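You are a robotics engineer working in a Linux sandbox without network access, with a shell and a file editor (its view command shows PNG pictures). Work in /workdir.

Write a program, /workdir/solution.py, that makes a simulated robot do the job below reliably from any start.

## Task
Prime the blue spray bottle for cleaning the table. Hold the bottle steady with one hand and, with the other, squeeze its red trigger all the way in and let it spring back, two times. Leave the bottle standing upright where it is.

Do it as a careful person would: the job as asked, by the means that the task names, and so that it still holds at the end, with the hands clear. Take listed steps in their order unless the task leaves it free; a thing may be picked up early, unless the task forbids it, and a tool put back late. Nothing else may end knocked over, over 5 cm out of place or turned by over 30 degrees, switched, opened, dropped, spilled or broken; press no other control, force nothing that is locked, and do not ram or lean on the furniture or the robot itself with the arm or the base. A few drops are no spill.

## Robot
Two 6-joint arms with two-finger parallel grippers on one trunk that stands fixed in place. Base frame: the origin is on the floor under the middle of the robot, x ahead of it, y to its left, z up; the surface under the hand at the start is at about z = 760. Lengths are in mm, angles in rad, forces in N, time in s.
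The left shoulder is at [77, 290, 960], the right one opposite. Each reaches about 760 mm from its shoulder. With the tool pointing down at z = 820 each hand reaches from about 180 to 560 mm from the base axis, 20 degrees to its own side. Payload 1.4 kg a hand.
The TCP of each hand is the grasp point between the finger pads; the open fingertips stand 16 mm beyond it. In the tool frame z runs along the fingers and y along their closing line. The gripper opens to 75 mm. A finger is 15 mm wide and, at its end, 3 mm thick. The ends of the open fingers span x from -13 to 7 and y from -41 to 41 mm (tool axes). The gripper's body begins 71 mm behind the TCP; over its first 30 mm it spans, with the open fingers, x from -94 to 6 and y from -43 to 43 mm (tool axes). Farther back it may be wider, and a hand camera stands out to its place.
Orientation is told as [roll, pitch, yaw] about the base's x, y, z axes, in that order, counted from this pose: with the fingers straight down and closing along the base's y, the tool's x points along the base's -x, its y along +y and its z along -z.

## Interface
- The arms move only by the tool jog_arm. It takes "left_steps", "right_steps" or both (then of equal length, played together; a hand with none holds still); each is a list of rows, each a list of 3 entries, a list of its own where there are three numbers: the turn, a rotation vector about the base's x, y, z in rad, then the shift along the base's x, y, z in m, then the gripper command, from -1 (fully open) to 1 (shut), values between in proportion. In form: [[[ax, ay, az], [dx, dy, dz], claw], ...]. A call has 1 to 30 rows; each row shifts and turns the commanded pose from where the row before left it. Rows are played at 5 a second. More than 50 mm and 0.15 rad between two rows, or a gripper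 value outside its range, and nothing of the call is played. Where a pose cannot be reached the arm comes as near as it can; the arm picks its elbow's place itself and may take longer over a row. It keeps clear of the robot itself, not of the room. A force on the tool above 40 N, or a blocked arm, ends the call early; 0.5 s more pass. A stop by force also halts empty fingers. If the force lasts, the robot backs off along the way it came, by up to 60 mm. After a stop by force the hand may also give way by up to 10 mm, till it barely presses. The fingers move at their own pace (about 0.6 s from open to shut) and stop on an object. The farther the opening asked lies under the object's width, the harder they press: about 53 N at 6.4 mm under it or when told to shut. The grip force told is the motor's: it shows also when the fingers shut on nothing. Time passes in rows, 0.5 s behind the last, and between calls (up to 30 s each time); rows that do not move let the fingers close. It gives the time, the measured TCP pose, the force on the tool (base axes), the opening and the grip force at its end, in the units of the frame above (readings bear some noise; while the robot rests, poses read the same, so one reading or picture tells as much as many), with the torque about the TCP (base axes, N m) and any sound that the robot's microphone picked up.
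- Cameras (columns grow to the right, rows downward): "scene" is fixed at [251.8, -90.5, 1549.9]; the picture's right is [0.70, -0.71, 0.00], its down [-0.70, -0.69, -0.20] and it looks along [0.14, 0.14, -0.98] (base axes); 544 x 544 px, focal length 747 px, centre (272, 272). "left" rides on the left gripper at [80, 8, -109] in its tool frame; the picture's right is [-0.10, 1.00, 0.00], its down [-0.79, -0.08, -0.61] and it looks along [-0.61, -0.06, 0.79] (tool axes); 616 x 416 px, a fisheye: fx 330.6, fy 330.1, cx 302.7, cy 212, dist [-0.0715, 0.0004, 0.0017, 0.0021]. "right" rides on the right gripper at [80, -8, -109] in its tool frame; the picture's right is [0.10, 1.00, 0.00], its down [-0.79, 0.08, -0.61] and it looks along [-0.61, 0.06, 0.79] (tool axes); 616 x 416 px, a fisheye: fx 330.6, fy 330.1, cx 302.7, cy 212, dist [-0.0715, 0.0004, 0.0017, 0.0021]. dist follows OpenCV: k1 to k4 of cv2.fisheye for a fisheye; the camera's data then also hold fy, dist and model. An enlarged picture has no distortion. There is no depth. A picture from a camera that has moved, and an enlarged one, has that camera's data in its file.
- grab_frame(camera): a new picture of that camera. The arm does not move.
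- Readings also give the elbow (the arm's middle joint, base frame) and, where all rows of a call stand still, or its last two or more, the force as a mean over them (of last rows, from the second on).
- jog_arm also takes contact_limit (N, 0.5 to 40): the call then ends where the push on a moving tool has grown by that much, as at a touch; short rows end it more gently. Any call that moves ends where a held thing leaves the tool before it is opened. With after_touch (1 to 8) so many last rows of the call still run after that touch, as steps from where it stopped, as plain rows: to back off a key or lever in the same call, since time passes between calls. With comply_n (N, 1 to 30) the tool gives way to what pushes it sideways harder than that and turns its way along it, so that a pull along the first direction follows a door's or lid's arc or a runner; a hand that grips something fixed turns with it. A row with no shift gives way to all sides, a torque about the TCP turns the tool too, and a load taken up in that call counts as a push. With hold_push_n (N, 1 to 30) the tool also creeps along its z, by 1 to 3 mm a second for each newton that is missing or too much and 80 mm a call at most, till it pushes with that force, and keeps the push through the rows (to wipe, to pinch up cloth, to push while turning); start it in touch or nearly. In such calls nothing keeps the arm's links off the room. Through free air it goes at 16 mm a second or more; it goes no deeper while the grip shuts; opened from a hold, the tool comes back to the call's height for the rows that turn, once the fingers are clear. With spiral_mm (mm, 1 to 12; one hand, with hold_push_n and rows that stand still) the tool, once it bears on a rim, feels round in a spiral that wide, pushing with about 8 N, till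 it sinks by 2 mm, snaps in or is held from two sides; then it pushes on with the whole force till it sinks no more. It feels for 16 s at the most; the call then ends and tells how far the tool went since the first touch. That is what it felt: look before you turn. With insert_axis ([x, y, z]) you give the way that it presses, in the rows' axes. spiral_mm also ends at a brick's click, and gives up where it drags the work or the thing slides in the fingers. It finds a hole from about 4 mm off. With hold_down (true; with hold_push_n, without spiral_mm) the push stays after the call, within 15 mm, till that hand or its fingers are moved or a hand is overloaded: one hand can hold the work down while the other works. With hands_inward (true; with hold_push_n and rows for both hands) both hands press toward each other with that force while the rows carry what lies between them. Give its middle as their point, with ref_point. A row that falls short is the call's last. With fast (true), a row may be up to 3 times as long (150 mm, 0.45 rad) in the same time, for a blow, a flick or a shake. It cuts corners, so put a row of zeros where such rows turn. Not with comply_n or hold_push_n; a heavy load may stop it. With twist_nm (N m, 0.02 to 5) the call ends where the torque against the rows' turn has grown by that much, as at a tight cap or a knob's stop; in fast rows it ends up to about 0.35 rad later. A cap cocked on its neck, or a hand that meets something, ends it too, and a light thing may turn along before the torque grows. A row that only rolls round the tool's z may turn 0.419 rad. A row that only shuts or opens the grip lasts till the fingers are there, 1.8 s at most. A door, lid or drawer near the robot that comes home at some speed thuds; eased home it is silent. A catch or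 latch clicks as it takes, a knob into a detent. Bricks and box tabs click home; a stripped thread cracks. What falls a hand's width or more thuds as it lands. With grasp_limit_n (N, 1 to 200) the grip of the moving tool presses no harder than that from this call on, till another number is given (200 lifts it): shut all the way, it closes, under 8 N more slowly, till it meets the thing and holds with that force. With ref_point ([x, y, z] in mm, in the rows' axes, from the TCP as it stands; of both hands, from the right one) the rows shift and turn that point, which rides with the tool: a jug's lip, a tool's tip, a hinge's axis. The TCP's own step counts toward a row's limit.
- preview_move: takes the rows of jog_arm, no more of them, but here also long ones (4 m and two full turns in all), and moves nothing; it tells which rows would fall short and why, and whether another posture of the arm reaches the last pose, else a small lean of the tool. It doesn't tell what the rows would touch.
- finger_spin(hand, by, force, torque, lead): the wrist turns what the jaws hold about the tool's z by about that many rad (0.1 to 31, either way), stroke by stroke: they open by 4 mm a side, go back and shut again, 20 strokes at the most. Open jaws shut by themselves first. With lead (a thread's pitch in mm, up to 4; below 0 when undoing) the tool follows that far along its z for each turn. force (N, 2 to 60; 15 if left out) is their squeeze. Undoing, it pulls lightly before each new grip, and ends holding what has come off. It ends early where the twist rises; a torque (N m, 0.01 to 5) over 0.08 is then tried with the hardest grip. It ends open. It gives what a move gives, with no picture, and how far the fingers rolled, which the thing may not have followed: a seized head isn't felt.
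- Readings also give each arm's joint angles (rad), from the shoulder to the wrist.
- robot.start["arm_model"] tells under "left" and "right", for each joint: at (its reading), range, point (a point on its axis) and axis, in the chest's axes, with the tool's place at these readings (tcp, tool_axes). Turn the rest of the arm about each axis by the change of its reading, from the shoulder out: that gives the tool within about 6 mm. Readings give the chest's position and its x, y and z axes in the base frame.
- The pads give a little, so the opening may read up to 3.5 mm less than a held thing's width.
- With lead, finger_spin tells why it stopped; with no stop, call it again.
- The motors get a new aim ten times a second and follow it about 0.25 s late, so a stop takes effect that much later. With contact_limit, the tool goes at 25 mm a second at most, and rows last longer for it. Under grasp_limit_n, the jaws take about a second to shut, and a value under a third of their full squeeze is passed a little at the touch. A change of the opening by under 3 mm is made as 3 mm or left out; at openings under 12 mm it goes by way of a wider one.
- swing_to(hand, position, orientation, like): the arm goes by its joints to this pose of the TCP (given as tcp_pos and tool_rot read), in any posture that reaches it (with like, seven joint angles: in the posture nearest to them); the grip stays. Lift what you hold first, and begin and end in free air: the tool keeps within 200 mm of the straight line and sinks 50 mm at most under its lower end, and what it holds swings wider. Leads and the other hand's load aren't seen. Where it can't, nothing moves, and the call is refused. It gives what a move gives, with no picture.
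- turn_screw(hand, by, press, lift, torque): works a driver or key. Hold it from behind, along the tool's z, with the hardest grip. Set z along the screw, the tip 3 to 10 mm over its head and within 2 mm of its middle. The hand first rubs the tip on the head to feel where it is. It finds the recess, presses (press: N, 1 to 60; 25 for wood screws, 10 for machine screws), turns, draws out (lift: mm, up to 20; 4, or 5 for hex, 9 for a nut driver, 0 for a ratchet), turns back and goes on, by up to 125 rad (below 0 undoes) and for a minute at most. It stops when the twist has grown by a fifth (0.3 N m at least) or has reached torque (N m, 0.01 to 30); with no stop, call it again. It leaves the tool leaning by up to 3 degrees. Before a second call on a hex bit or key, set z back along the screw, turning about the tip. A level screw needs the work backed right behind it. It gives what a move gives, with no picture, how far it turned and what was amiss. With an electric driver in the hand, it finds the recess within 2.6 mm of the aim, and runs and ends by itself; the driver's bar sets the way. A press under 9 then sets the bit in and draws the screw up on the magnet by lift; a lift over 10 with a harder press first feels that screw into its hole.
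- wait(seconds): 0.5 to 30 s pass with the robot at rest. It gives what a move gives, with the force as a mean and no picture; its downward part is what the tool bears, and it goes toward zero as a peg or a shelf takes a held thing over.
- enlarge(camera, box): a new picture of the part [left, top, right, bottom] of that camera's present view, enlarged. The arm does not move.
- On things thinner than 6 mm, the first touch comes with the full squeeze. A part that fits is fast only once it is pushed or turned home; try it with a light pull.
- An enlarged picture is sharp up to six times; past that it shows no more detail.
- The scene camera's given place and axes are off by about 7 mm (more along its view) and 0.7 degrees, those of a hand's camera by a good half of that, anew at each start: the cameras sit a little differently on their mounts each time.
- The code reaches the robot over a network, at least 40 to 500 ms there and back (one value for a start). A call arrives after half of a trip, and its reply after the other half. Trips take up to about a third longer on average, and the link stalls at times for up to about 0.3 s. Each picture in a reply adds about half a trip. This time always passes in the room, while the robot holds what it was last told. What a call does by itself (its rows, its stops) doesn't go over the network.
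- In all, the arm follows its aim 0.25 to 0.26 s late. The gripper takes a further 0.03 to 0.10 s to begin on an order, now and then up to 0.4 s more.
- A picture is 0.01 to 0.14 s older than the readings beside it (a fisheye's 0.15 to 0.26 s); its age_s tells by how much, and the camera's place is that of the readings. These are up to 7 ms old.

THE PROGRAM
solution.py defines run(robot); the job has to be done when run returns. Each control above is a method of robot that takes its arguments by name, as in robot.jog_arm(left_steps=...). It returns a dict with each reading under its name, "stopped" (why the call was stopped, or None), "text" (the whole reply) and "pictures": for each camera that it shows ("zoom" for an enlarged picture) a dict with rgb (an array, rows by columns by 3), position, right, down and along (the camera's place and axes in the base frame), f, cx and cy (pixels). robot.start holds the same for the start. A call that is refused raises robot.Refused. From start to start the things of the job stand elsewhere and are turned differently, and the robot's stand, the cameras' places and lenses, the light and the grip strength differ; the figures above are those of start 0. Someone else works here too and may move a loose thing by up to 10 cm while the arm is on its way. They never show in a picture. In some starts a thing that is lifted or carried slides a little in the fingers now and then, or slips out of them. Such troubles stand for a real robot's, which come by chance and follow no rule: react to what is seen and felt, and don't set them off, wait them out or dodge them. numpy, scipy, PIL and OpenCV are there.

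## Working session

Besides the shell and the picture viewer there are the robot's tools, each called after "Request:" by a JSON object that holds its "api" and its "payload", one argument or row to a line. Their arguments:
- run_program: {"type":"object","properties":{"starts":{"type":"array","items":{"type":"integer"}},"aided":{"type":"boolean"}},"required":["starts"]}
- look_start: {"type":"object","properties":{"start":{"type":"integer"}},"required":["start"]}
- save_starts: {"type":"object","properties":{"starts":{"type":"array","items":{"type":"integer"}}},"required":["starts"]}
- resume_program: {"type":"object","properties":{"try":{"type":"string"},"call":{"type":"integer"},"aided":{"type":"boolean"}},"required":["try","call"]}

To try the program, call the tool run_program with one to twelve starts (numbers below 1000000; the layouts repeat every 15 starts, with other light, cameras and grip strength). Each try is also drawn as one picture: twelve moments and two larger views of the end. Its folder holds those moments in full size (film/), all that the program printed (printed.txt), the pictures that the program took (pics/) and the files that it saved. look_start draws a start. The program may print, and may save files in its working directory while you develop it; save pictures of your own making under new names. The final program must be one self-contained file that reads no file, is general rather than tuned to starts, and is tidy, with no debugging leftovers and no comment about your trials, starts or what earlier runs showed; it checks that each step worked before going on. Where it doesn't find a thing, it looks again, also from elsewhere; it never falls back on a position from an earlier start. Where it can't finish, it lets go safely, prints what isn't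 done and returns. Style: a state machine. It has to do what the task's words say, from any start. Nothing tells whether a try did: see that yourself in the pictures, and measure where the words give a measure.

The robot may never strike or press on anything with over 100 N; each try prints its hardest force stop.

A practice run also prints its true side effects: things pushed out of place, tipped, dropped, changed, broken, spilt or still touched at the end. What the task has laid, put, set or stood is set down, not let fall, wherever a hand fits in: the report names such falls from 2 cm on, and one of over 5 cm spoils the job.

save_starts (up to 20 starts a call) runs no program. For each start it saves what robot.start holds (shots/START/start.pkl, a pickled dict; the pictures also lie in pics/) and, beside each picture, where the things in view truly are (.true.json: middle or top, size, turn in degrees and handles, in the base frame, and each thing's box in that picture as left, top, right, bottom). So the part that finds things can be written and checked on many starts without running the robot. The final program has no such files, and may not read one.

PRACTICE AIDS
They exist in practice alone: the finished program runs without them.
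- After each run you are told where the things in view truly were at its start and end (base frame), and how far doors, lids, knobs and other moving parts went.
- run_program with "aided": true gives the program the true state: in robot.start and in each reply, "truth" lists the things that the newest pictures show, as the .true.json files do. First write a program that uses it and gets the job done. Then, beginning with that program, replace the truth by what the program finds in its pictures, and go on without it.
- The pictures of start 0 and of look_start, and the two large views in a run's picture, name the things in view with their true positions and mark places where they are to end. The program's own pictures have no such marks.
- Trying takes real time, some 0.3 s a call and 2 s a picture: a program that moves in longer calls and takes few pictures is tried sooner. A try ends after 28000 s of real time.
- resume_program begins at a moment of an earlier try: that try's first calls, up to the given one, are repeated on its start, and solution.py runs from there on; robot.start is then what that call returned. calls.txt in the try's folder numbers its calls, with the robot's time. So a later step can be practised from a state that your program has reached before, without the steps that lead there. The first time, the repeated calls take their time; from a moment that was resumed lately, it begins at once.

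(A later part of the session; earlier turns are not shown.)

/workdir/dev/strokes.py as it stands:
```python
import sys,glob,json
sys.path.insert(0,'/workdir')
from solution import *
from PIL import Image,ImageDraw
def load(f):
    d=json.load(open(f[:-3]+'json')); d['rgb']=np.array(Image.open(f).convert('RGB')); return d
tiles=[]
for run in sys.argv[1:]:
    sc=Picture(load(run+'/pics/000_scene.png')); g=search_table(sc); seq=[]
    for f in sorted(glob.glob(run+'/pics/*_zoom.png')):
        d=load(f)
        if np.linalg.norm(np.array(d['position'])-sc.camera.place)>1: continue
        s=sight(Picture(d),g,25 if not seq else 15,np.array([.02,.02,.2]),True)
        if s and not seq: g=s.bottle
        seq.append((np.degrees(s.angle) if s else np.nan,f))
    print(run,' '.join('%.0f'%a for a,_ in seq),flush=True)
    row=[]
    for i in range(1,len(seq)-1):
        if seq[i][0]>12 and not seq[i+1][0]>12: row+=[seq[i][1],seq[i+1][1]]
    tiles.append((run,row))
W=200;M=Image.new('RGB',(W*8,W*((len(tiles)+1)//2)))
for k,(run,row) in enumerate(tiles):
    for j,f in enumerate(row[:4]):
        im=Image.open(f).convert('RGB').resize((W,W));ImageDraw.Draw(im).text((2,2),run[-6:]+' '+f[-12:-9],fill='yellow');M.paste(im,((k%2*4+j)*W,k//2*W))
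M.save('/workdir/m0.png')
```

View /workdir/m0.png

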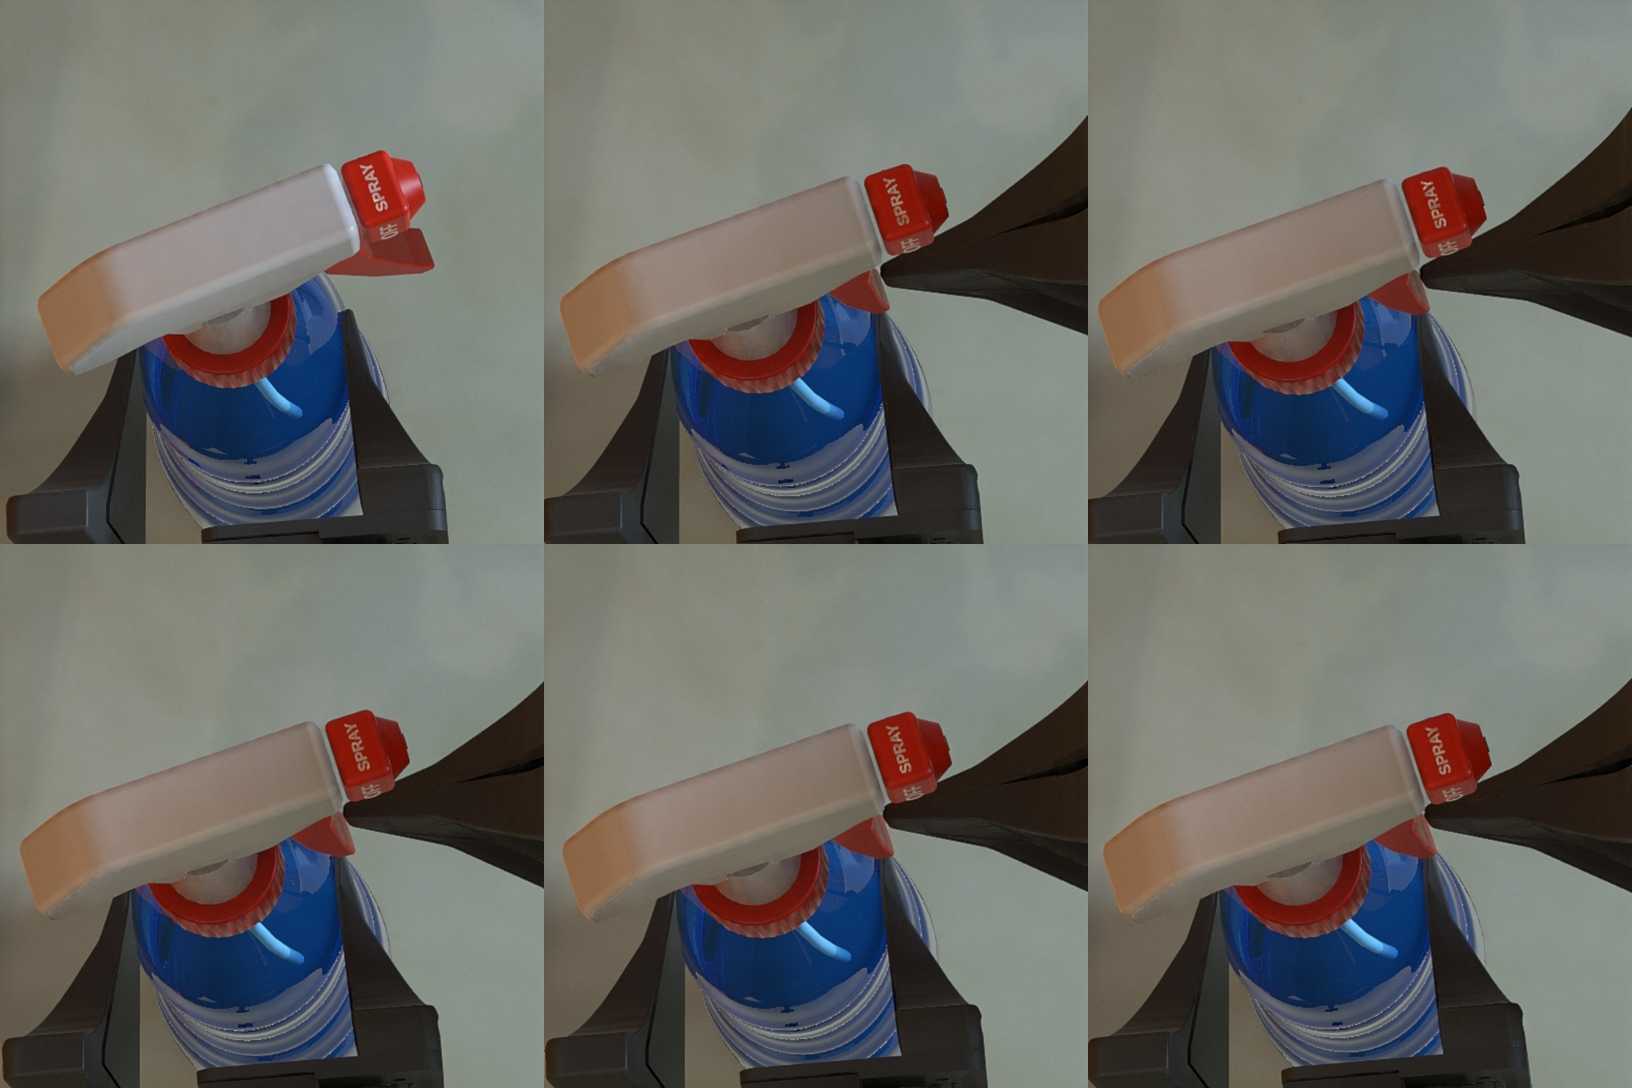

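Request:
{"api": "run_program", "payload": {
  "starts": [612349],
  "aided": true
}}

```text
start 612349: the program ran to its end; ended at 112 s after 76 calls; force stops 0; side effects: none; picture: runs/021_start612349/film.png
truly, at the start (base frame, mm): spray bottle middle [500.0, 178.0, 848.0], turned 90.0 degrees; trigger middle [500.0, 138.0, 951.0], turned to -0.0 degrees (shut 0.0, open 22.0); spray head middle [500.0, 180.0, 885.0], turned 90.0 degrees; nozzle middle [500.0, 131.0, 990.0], turned to 0.0 degrees (shut 0.0, open 90.0); tall wardrobe door middle [452.0, 556.0, 1021.0], turned to 0.0 degrees (shut 0.0, open 100.0)
truly, at the end (base frame, mm): spray bottle middle [497.0, 175.0, 848.0], turned 86.0 degrees; trigger middle [494.0, 135.0, 951.0], turned to -0.0 degrees (shut 0.0, open 22.0); spray head middle [497.0, 178.0, 885.0], turned 86.0 degrees; nozzle middle [494.0, 129.0, 990.0], turned to 0.0 degrees (shut 0.0, open 90.0); tall wardrobe door middle [452.0, 556.0, 1021.0], turned to 0.0 degrees (shut 0.0, open 100.0)
truly, parts that move: trigger turns from 0 (shut) to 22 (open) degrees: -0 at the start, -0 to 22 on the way, -0 at the end; nozzle turns from 0 (shut) to 90 (open) degrees: 0 at the start, 0 to 0 on the way, 0 at the end; tall wardrobe door turns from 0 (shut) to 100 (open) degrees: 0 at the start, 0 to 0 on the way, 0 at the end
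Done: the trigger was squeezed 2 times and the bottle stands upright.
```

```bash
cd /workdir; awk '/^PRESS/{p=1} p' runs/021_start612349/trace.txt | grep -E "^PRESS|TIP|see|^RELEASE" | cut -c1-190; cat > solution.py <<'E'
def run(robot):
    print([t for t in robot.start.get('truth',[]) if t['name'] in('trigger',)])
    r=robot.grab_frame(camera='scene')
    print([t for t in r.get('truth',[]) if t['name'] in('trigger',)])
E
```

```text
PRESS t=35.2 [75, 160] [4, 4] [-0.8 -3.3 -0.4] [ 0.1  1.1 -1.8]
   #27 TIP [ 56.4  -0.2 171.2] HOLD [-0.3 -0.7 -0.6  0.1  0.1 -0.1] F [-5.1 -6.   2.7] [-0.4  0.7  1.8] 57.9
   #28 TIP [ 50.8  -1.2 169.3] HOLD [-0.4 -1.2 -0.5  0.1  0.1 -0.5] F [-3.2 -6.5  1.8] [-0.2  2.4  3.9] 58.0
   #29 TIP [ 45.5  -1.5 167.9] HOLD [-0.4 -1.5 -0.3  0.  -0.  -0.6] F [-3.5 -7.3  2. ] [-0.   4.1  3.8] 58.0
   #30 TIP [ 39.5  -2.4 166.9] HOLD [-0.4 -1.9 -0.2 -0.   0.  -0.7] F [ -4.9 -10.6   2.3] [-1.1  5.9  4.6] 58.1
   #31 TIP [ 33.1  -3.5 167.9] HOLD [ 0.  -0.9 -0.3  0.2 -0.1 -0.6] F [ -4.4 -12.2   3. ] [-1.3  8.   3.8] 58.1
   #32 TIP [ 31.7  -4.4 168.1] HOLD [-0.1 -1.1 -0.3  0.2 -0.1 -0.6] F [ -3.4 -12.    1.8] [-1.9  9.8  3.4] 58.1
   #33 TIP [ 30.1  -4.7 168.4] HOLD [-0.1 -1.4 -0.1  0.1 -0.2 -0.5] F [ -4.2 -14.4   1.2] [ 1.2 11.   2.2] 58.1
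   #34 see scene d=[ 2.5  5.7 -8.4] rot=[-0.6 -0.3 -0.2] ang=22.7 m=0.93 n=/14 bottle=[501.0, 181.0, 849.0]/88.0/1 rigger=[500.0, 154.0, 951.0]/22.0
   #35 see left d=[-1.4 -0.6 -0.2] rot=[-2.   0.2 -2.2] ang=22.0 m=0.94 n=/18 
   #36 see right d=[-3.4  9.2  1.7] rot=[-0.3  0.2 -1.2] ang=22.0 m=1.00 n=/4 
   #37 TIP [ 28.4  -5.1 168.9] HOLD [ 0.1 -0.9  0.  -0.1 -0.3 -0.4] F [ -5.  -16.5   1.7] [ 0.2 12.9  3.7] 58.2
   #38 see scene d=[ 2.7  7.2 -8. ] rot=[-1.2 -0.5  0.2] ang=22.9 m=0.93 n=/13 bottle=[501.0, 182.0, 849.0]/88.0/2 rigger=[500.0, 156.0, 951.0]/22.0
   #39 see left d=[-1.1  0.5  0.2] rot=[-2.3  0.2 -2.5] ang=22.2 m=0.97 n=/21 
   #40 see right d=[-3.5 11.1  2.2] rot=[-0.4  0.2 -1.3] ang=21.2 m=1.00 n=/4 
RELEASE t=51.3 [75, 160] [4, 4] [-0.8 -3.3 -0.4] [ 0.1  1.1 -1.8]
   #41 TIP [ 56.6  -1.  163.2] HOLD [ 1.9  4.3 -0.2  0.3 -0.3  0.8] F [ 3.6  3.2 -2.3] [ 0.4  1.  -0.3] 57.6
   #43 see scene d=[ 1.2  3.8 -4.3] rot=[-0.8  0.7 -2.2] ang=-0.6 m=0.92 n=/31 bottle=[499.0, 180.0, 849.0]/87.0/1 rigger=[498.0, 142.0, 952.0]/-0.0
   #45 see right d=[0.2 3.9 2. ] rot=[-1.1  0.6 -2.4] ang=0.0 m=0.99 n=/32 
   #47 see right d=[ 0.3 -0.1 -0.2] rot=[ 0.1 -0.1 -0. ] ang=0.0 m=1.00 n=/34 
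PRESS t=67.6 [75, 160] [4, 4] [-0.8 -3.3 -0.4] [1.  0.7 0.6]
   #51 TIP [ 56.3   0.4 171.9] HOLD [-0.7 -0.1 -0.4  0.4  0.1  0.1] F [-4.3 -5.6  2.1] [1.3 1.9 1.1] 57.6
   #52 TIP [ 51.5  -0.4 170. ] HOLD [-1.  -0.6 -0.4  0.4  0.1 -0.1] F [-2.6 -6.   2.3] [-0.7  3.1  3.4] 57.8
   #53 TIP [ 45.6  -0.5 168.2] HOLD [-1.  -0.9 -0.4  0.3  0.1 -0.1] F [-4.  -8.4  2.8] [-0.4  4.9  0.7] 57.8
   #54 TIP [ 40.9  -1.1 167.3] HOLD [-1.  -1.4 -0.3  0.4  0.1 -0.2] F [-2.2 -9.2  1.9] [-0.1  7.2  2.9] 57.8
   #55 TIP [ 35.7  -1.3 167.7] HOLD [-0.9 -1.6 -0.1  0.1  0.1 -0.2] F [ -3.2 -12.3   0.7] [-0.7  8.8  0.9] 57.9
   #56 TIP [ 34.2  -1.8 167.5] HOLD [-1.  -2.2 -0.3  0.1  0.1 -0.2] F [  0.1 -10.9   0.6] [ 0.1 10.8  2.1] 57.9
   #57 TIP [ 33.4  -2.5 167.7] HOLD [-1.  -2.4 -0.3  0.   0.1 -0.2] F [ -2.6 -14.6   2. ] [-1.9 11.5  2.5] 58.0
   #58 see scene d=[ 1.9  5.4 -8.2] rot=[-0.9  0.8 -1.3] ang=21.5 m=0.95 n=/18 bottle=[499.0, 181.0, 849.0]/88.0/2 rigger=[499.0, 154.0, 951.0]/22.0
   #59 TIP [ 32.7  -2.7 167.8] HOLD [-1.  -2.5 -0.1 -0.1  0.  -0.3] F [ -1.4 -15.3   0.8] [-2.2 12.2  4. ] 58.0
   #60 see scene d=[ 1.9  5.7 -8.3] rot=[-1.   0.6 -1. ] ang=21.7 m=0.92 n=/14 bottle=[499.0, 181.0, 849.0]/88.0/2 rigger=[499.0, 154.0, 951.0]/22.0
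   #61 see left d=[-2.2 -0.8 -0.2] rot=[-2.5  0.4 -2.2] ang=22.3 m=0.97 n=/20 
   #62 see right d=[-3.7  7.1  0.4] rot=[ 0.1  0.  -0.4] ang=17.4 m=0.94 n=/7 
   #63 TIP [ 31.2  -3.3 168.3] HOLD [-0.8 -2.5 -0.1 -0.2  0.1 -0.2] F [ -1.7 -17.1   1.8] [-3.8 13.8  3.6] 58.1
   #64 see scene d=[ 2.   6.4 -8.2] rot=[-1.4  0.5 -1.2] ang=21.7 m=0.91 n=/14 bottle=[500.0, 181.0, 849.0]/88.0/2 rigger=[499.0, 155.0, 952.0]/22.0
   #65 see left d=[-2.4 -0.4 -0.4] rot=[-2.9  0.3 -2.3] ang=22.4 m=0.97 n=/20 
   #66 see right d=[-4.1  8.6  0.7] rot=[-0.3  0.2 -0.6] ang=17.3 m=0.92 n=/6 
RELEASE t=86.0 [75, 160] [4, 4] [-0.8 -3.3 -0.4] [1.  0.7 0.6]
   #67 TIP [ 54.7   4.4 172.3] HOLD [ 0.1  3.1  0.2 -0.1  0.1  1.4] F [ 3.4  2.5 -0.9] [2.1 0.6 1.2] 57.8
   #69 see scene d=[-0.7  0.2 -5.6] rot=[-0.5  0.5 -3.4] ang=-0.7 m=0.91 n=/29 bottle=[498.0, 177.0, 848.0]/86.0/1 rigger=[495.0, 138.0, 952.0]/-0.0
   #75 see scene d=[-3.7 -2.9  2.8] rot=[-0.1  0.1 -3.7] ang=0.0 m=0.98 n=/29 bottle=[497.0, 175.0, 848.0]/86.0/0 rigger=[494.0, 135.0, 951.0]/-0.0
   #76 see scene d=[-4.  -2.9  4. ] rot=[-0.3  0.1 -3.7] ang=0.1 m=0.98 n=/29 bottle=[497.0, 175.0, 848.0]/86.0/0 rigger=[494.0, 135.0, 951.0]/-0.0
```

Request:
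{"api": "resume_program", "payload": {
  "try": "runs/020_start612349",
  "call": 61,
  "aided": true
}}

```text
start 612349: the program ran to its end; ended at 83 s after 1 calls; force stops 0; side effects: spray bottle is still touched; spray trigger is still touched; picture: runs/022_start612349/film.png
truly, at the start (base frame, mm): spray bottle middle [500.0, 178.0, 848.0], turned 90.0 degrees; trigger middle [500.0, 138.0, 951.0], turned to -0.0 degrees (shut 0.0, open 22.0); spray head middle [500.0, 180.0, 885.0], turned 90.0 degrees; nozzle middle [500.0, 131.0, 990.0], turned to 0.0 degrees (shut 0.0, open 90.0); tall wardrobe door middle [452.0, 556.0, 1021.0], turned to 0.0 degrees (shut 0.0, open 100.0)
truly, at the end (base frame, mm): spray bottle middle [500.0, 179.0, 849.0], turned 87.0 degrees; trigger middle [498.0, 153.0, 952.0], turned to 22.0 degrees (shut 0.0, open 22.0); nozzle middle [497.0, 138.0, 993.0], turned to 0.0 degrees (shut 0.0, open 90.0); spray head middle [500.0, 183.0, 886.0], turned 87.0 degrees; tall wardrobe door middle [452.0, 556.0, 1021.0], turned to 0.0 degrees (shut 0.0, open 100.0); flower bunch middle [911.0, 32.0, 899.0], turned -90.0 degrees
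truly, parts that move: trigger turns from 0 (shut) to 22 (open) degrees: -0 at the start, -0 to 22 on the way, 22 at the end; nozzle turns from 0 (shut) to 90 (open) degrees: 0 at the start, 0 to 0 on the way, 0 at the end; tall wardrobe door turns from 0 (shut) to 100 (open) degrees: 0 at the start, 0 to 0 on the way, 0 at the end
[{'name': 'trigger', 'centre': [498.0, 153.0, 952.0], 'handles': [[498.0, 150.0, 943.0]], 'moves': 'turns', 'axis': [1.0, -0.06, 0.01], 'pivot': [498.0, 152.0, 980.0], 'now': 22.0, 'shut_open': [0.0, 22.0]}]
[{'name': 'trigger', 'centre': [498.0, 153.0, 952.0], 'handles': [[498.0, 150.0, 943.0]], 'moves': 'turns', 'axis': [1.0, -0.06, 0.01], 'pivot': [498.0, 152.0, 980.0], 'now': 22.0, 'shut_open': [0.0, 22.0]}]
```

```bash
cd /workdir; cp dev/final_v1.py solution.py; cat dev/p1.py dev/p2.py dev/p3.py dev/p4.py | cmp - solution.py && echo restored
```

```text
restored
```

Request:
{"api": "run_program", "payload": {
  "starts": [45000,45001,45008,45009]
}}

```text
start 45000: the program ran to its end; ended at 106 s after 75 calls; force stops 0; side effects: none; picture: runs/023_start45000/film.png
truly, at the start (base frame, mm): spray bottle middle [450.0, 5.0, 848.0], turned 90.0 degrees; trigger middle [450.0, -35.0, 951.0], turned to -0.0 degrees (shut 0.0, open 22.0); nozzle middle [450.0, -42.0, 990.0], turned to 0.0 degrees (shut 0.0, open 90.0); spray head middle [450.0, 7.0, 885.0], turned 90.0 degrees; microfibre cloth middle [628.0, -201.0, 775.0], its own corners [[572.0, -138.0, 768.0], [569.0, -147.0, 774.0], [561.0, -149.0, 780.0], [577.0, -137.0, 785.0]], 28% lying open; tray middle [663.0, -235.0, 772.0], turned -90.0 degrees
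truly, at the end (base frame, mm): spray bottle middle [450.0, 5.0, 848.0], turned 90.0 degrees; trigger middle [451.0, -35.0, 951.0], turned to -0.0 degrees (shut 0.0, open 22.0); nozzle middle [451.0, -41.0, 990.0], turned to 0.0 degrees (shut 0.0, open 90.0); spray head middle [450.0, 8.0, 885.0], turned 90.0 degrees; tall wardrobe door middle [402.0, 606.0, 1021.0], turned to 0.0 degrees (shut 0.0, open 100.0)
truly, parts that move: trigger turns from 0 (shut) to 22 (open) degrees: -0 at the start, -0 to 22 on the way, -0 at the end; nozzle turns from 0 (shut) to 90 (open) degrees: 0 at the start, 0 to 0 on the way, 0 at the end; tall wardrobe door turns from 0 (shut) to 100 (open) degrees: 0 at the start, 0 to 0 on the way, 0 at the end
Done: the trigger was squeezed 2 times and the bottle stands upright.

start 45001: the program ran to its end; ended at 111 s after 69 calls; force stops 0; side effects: none; picture: runs/023_start45001/film.png
truly, at the start (base frame, mm): spray bottle middle [500.0, 198.0, 848.0], turned 90.0 degrees; trigger middle [500.0, 158.0, 951.0], turned to -0.0 degrees (shut 0.0, open 22.0); spray head middle [500.0, 200.0, 885.0], turned 90.0 degrees; nozzle middle [500.0, 151.0, 990.0], turned to 0.0 degrees (shut 0.0, open 90.0); tall wardrobe door middle [452.0, 606.0, 1021.0], turned to 0.0 degrees (shut 0.0, open 100.0)
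truly, at the end (base frame, mm): spray bottle middle [499.0, 194.0, 848.0], turned 92.0 degrees; trigger middle [500.0, 154.0, 951.0], turned to -0.0 degrees (shut 0.0, open 22.0); spray head middle [499.0, 197.0, 885.0], turned 92.0 degrees; nozzle middle [501.0, 148.0, 990.0], turned to 0.0 degrees (shut 0.0, open 90.0); tall wardrobe door middle [452.0, 606.0, 1021.0], turned to 0.0 degrees (shut 0.0, open 100.0)
truly, parts that move: trigger turns from 0 (shut) to 22 (open) degrees: -0 at the start, -0 to 22 on the way, -0 at the end; nozzle turns from 0 (shut) to 90 (open) degrees: 0 at the start, 0 to 0 on the way, 0 at the end; tall wardrobe door turns from 0 (shut) to 100 (open) degrees: 0 at the start, 0 to 0 on the way, 0 at the end
Done: the trigger was squeezed 2 times and the bottle stands upright.

start 45008: the program ran to its end; ended at 95 s after 71 calls; force stops 0; side effects: none; picture: runs/023_start45008/film.png
truly, at the start (base frame, mm): spray bottle middle [500.0, 90.0, 848.0], turned 90.0 degrees; trigger middle [500.0, 50.0, 951.0], turned to -0.0 degrees (shut 0.0, open 22.0); nozzle middle [500.0, 43.0, 990.0], turned to 0.0 degrees (shut 0.0, open 90.0); spray head middle [500.0, 92.0, 885.0], turned 90.0 degrees; tall wardrobe door middle [452.0, 556.0, 1021.0], turned to 0.0 degrees (shut 0.0, open 100.0); microfibre cloth middle [678.0, -251.0, 775.0], its own corners [[622.0, -188.0, 768.0], [619.0, -197.0, 774.0], [611.0, -199.0, 780.0], [627.0, -187.0, 785.0]], 28% lying open
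truly, at the end (base frame, mm): spray bottle middle [497.0, 86.0, 848.0], turned 82.0 degrees; trigger middle [492.0, 46.0, 951.0], turned to -0.0 degrees (shut 0.0, open 22.0); spray head middle [498.0, 89.0, 885.0], turned 82.0 degrees; nozzle middle [491.0, 40.0, 990.0], turned to 0.0 degrees (shut 0.0, open 90.0); tall wardrobe door middle [452.0, 556.0, 1021.0], turned to 0.0 degrees (shut 0.0, open 100.0)
truly, parts that move: trigger turns from 0 (shut) to 22 (open) degrees: -0 at the start, -0 to 22 on the way, -0 at the end; nozzle turns from 0 (shut) to 90 (open) degrees: 0 at the start, 0 to 0 on the way, 0 at the end; tall wardrobe door turns from 0 (shut) to 100 (open) degrees: 0 at the start, 0 to 0 on the way, 0 at the end
Done: the trigger was squeezed 2 times and the bottle stands upright.

start 45009: the program ran to its end; ended at 98 s after 71 calls; force stops 0; side effects: none; picture: runs/023_start45009/film.png
truly, at the start (base frame, mm): spray bottle middle [610.0, 0.0, 848.0], turned 90.0 degrees; trigger middle [610.0, -40.0, 951.0], turned to -0.0 degrees (shut 0.0, open 22.0); spray head middle [610.0, 2.0, 885.0], turned 90.0 degrees; nozzle middle [610.0, -47.0, 990.0], turned to 0.0 degrees (shut 0.0, open 90.0); tall wardrobe door middle [452.0, 556.0, 1021.0], turned to 0.0 degrees (shut 0.0, open 100.0); microfibre cloth middle [678.0, -251.0, 775.0], its own corners [[622.0, -188.0, 768.0], [619.0, -197.0, 774.0], [611.0, -199.0, 780.0], [627.0, -187.0, 785.0]], 28% lying open
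truly, at the end (base frame, mm): spray bottle middle [611.0, 1.0, 848.0], turned 90.0 degrees; trigger middle [611.0, -40.0, 951.0], turned to -0.0 degrees (shut 0.0, open 22.0); tall wardrobe door middle [452.0, 556.0, 1021.0], turned to 0.0 degrees (shut 0.0, open 100.0); nozzle middle [611.0, -46.0, 990.0], turned to 0.0 degrees (shut 0.0, open 90.0); spray head middle [611.0, 3.0, 885.0], turned 90.0 degrees
truly, parts that move: trigger turns from 0 (shut) to 22 (open) degrees: -0 at the start, -0 to 22 on the way, -0 at the end; nozzle turns from 0 (shut) to 90 (open) degrees: 0 at the start, 0 to 0 on the way, 0 at the end; tall wardrobe door turns from 0 (shut) to 100 (open) degrees: 0 at the start, 0 to 0 on the way, 0 at the end
Done: the trigger was squeezed 2 times and the bottle stands upright.
```

```bash
cd /workdir; timeout 500 python3 dev/strokes.py runs/023_*; cmp solution.py dev/final_v1.py && echo final
```

```text
runs/023_start45000 3 -0 0 0 22 22 -0 22 22 -0 0 0
runs/023_start45001 0 0 0 0 22 22 0 22 22 0 0 0
runs/023_start45008 -0 -0 -0 -0 21 22 -1 22 22 -1 -0 -0
runs/023_start45009 -0 0 -0 -0 22 22 -0 22 22 -0 -0 -0
final
```

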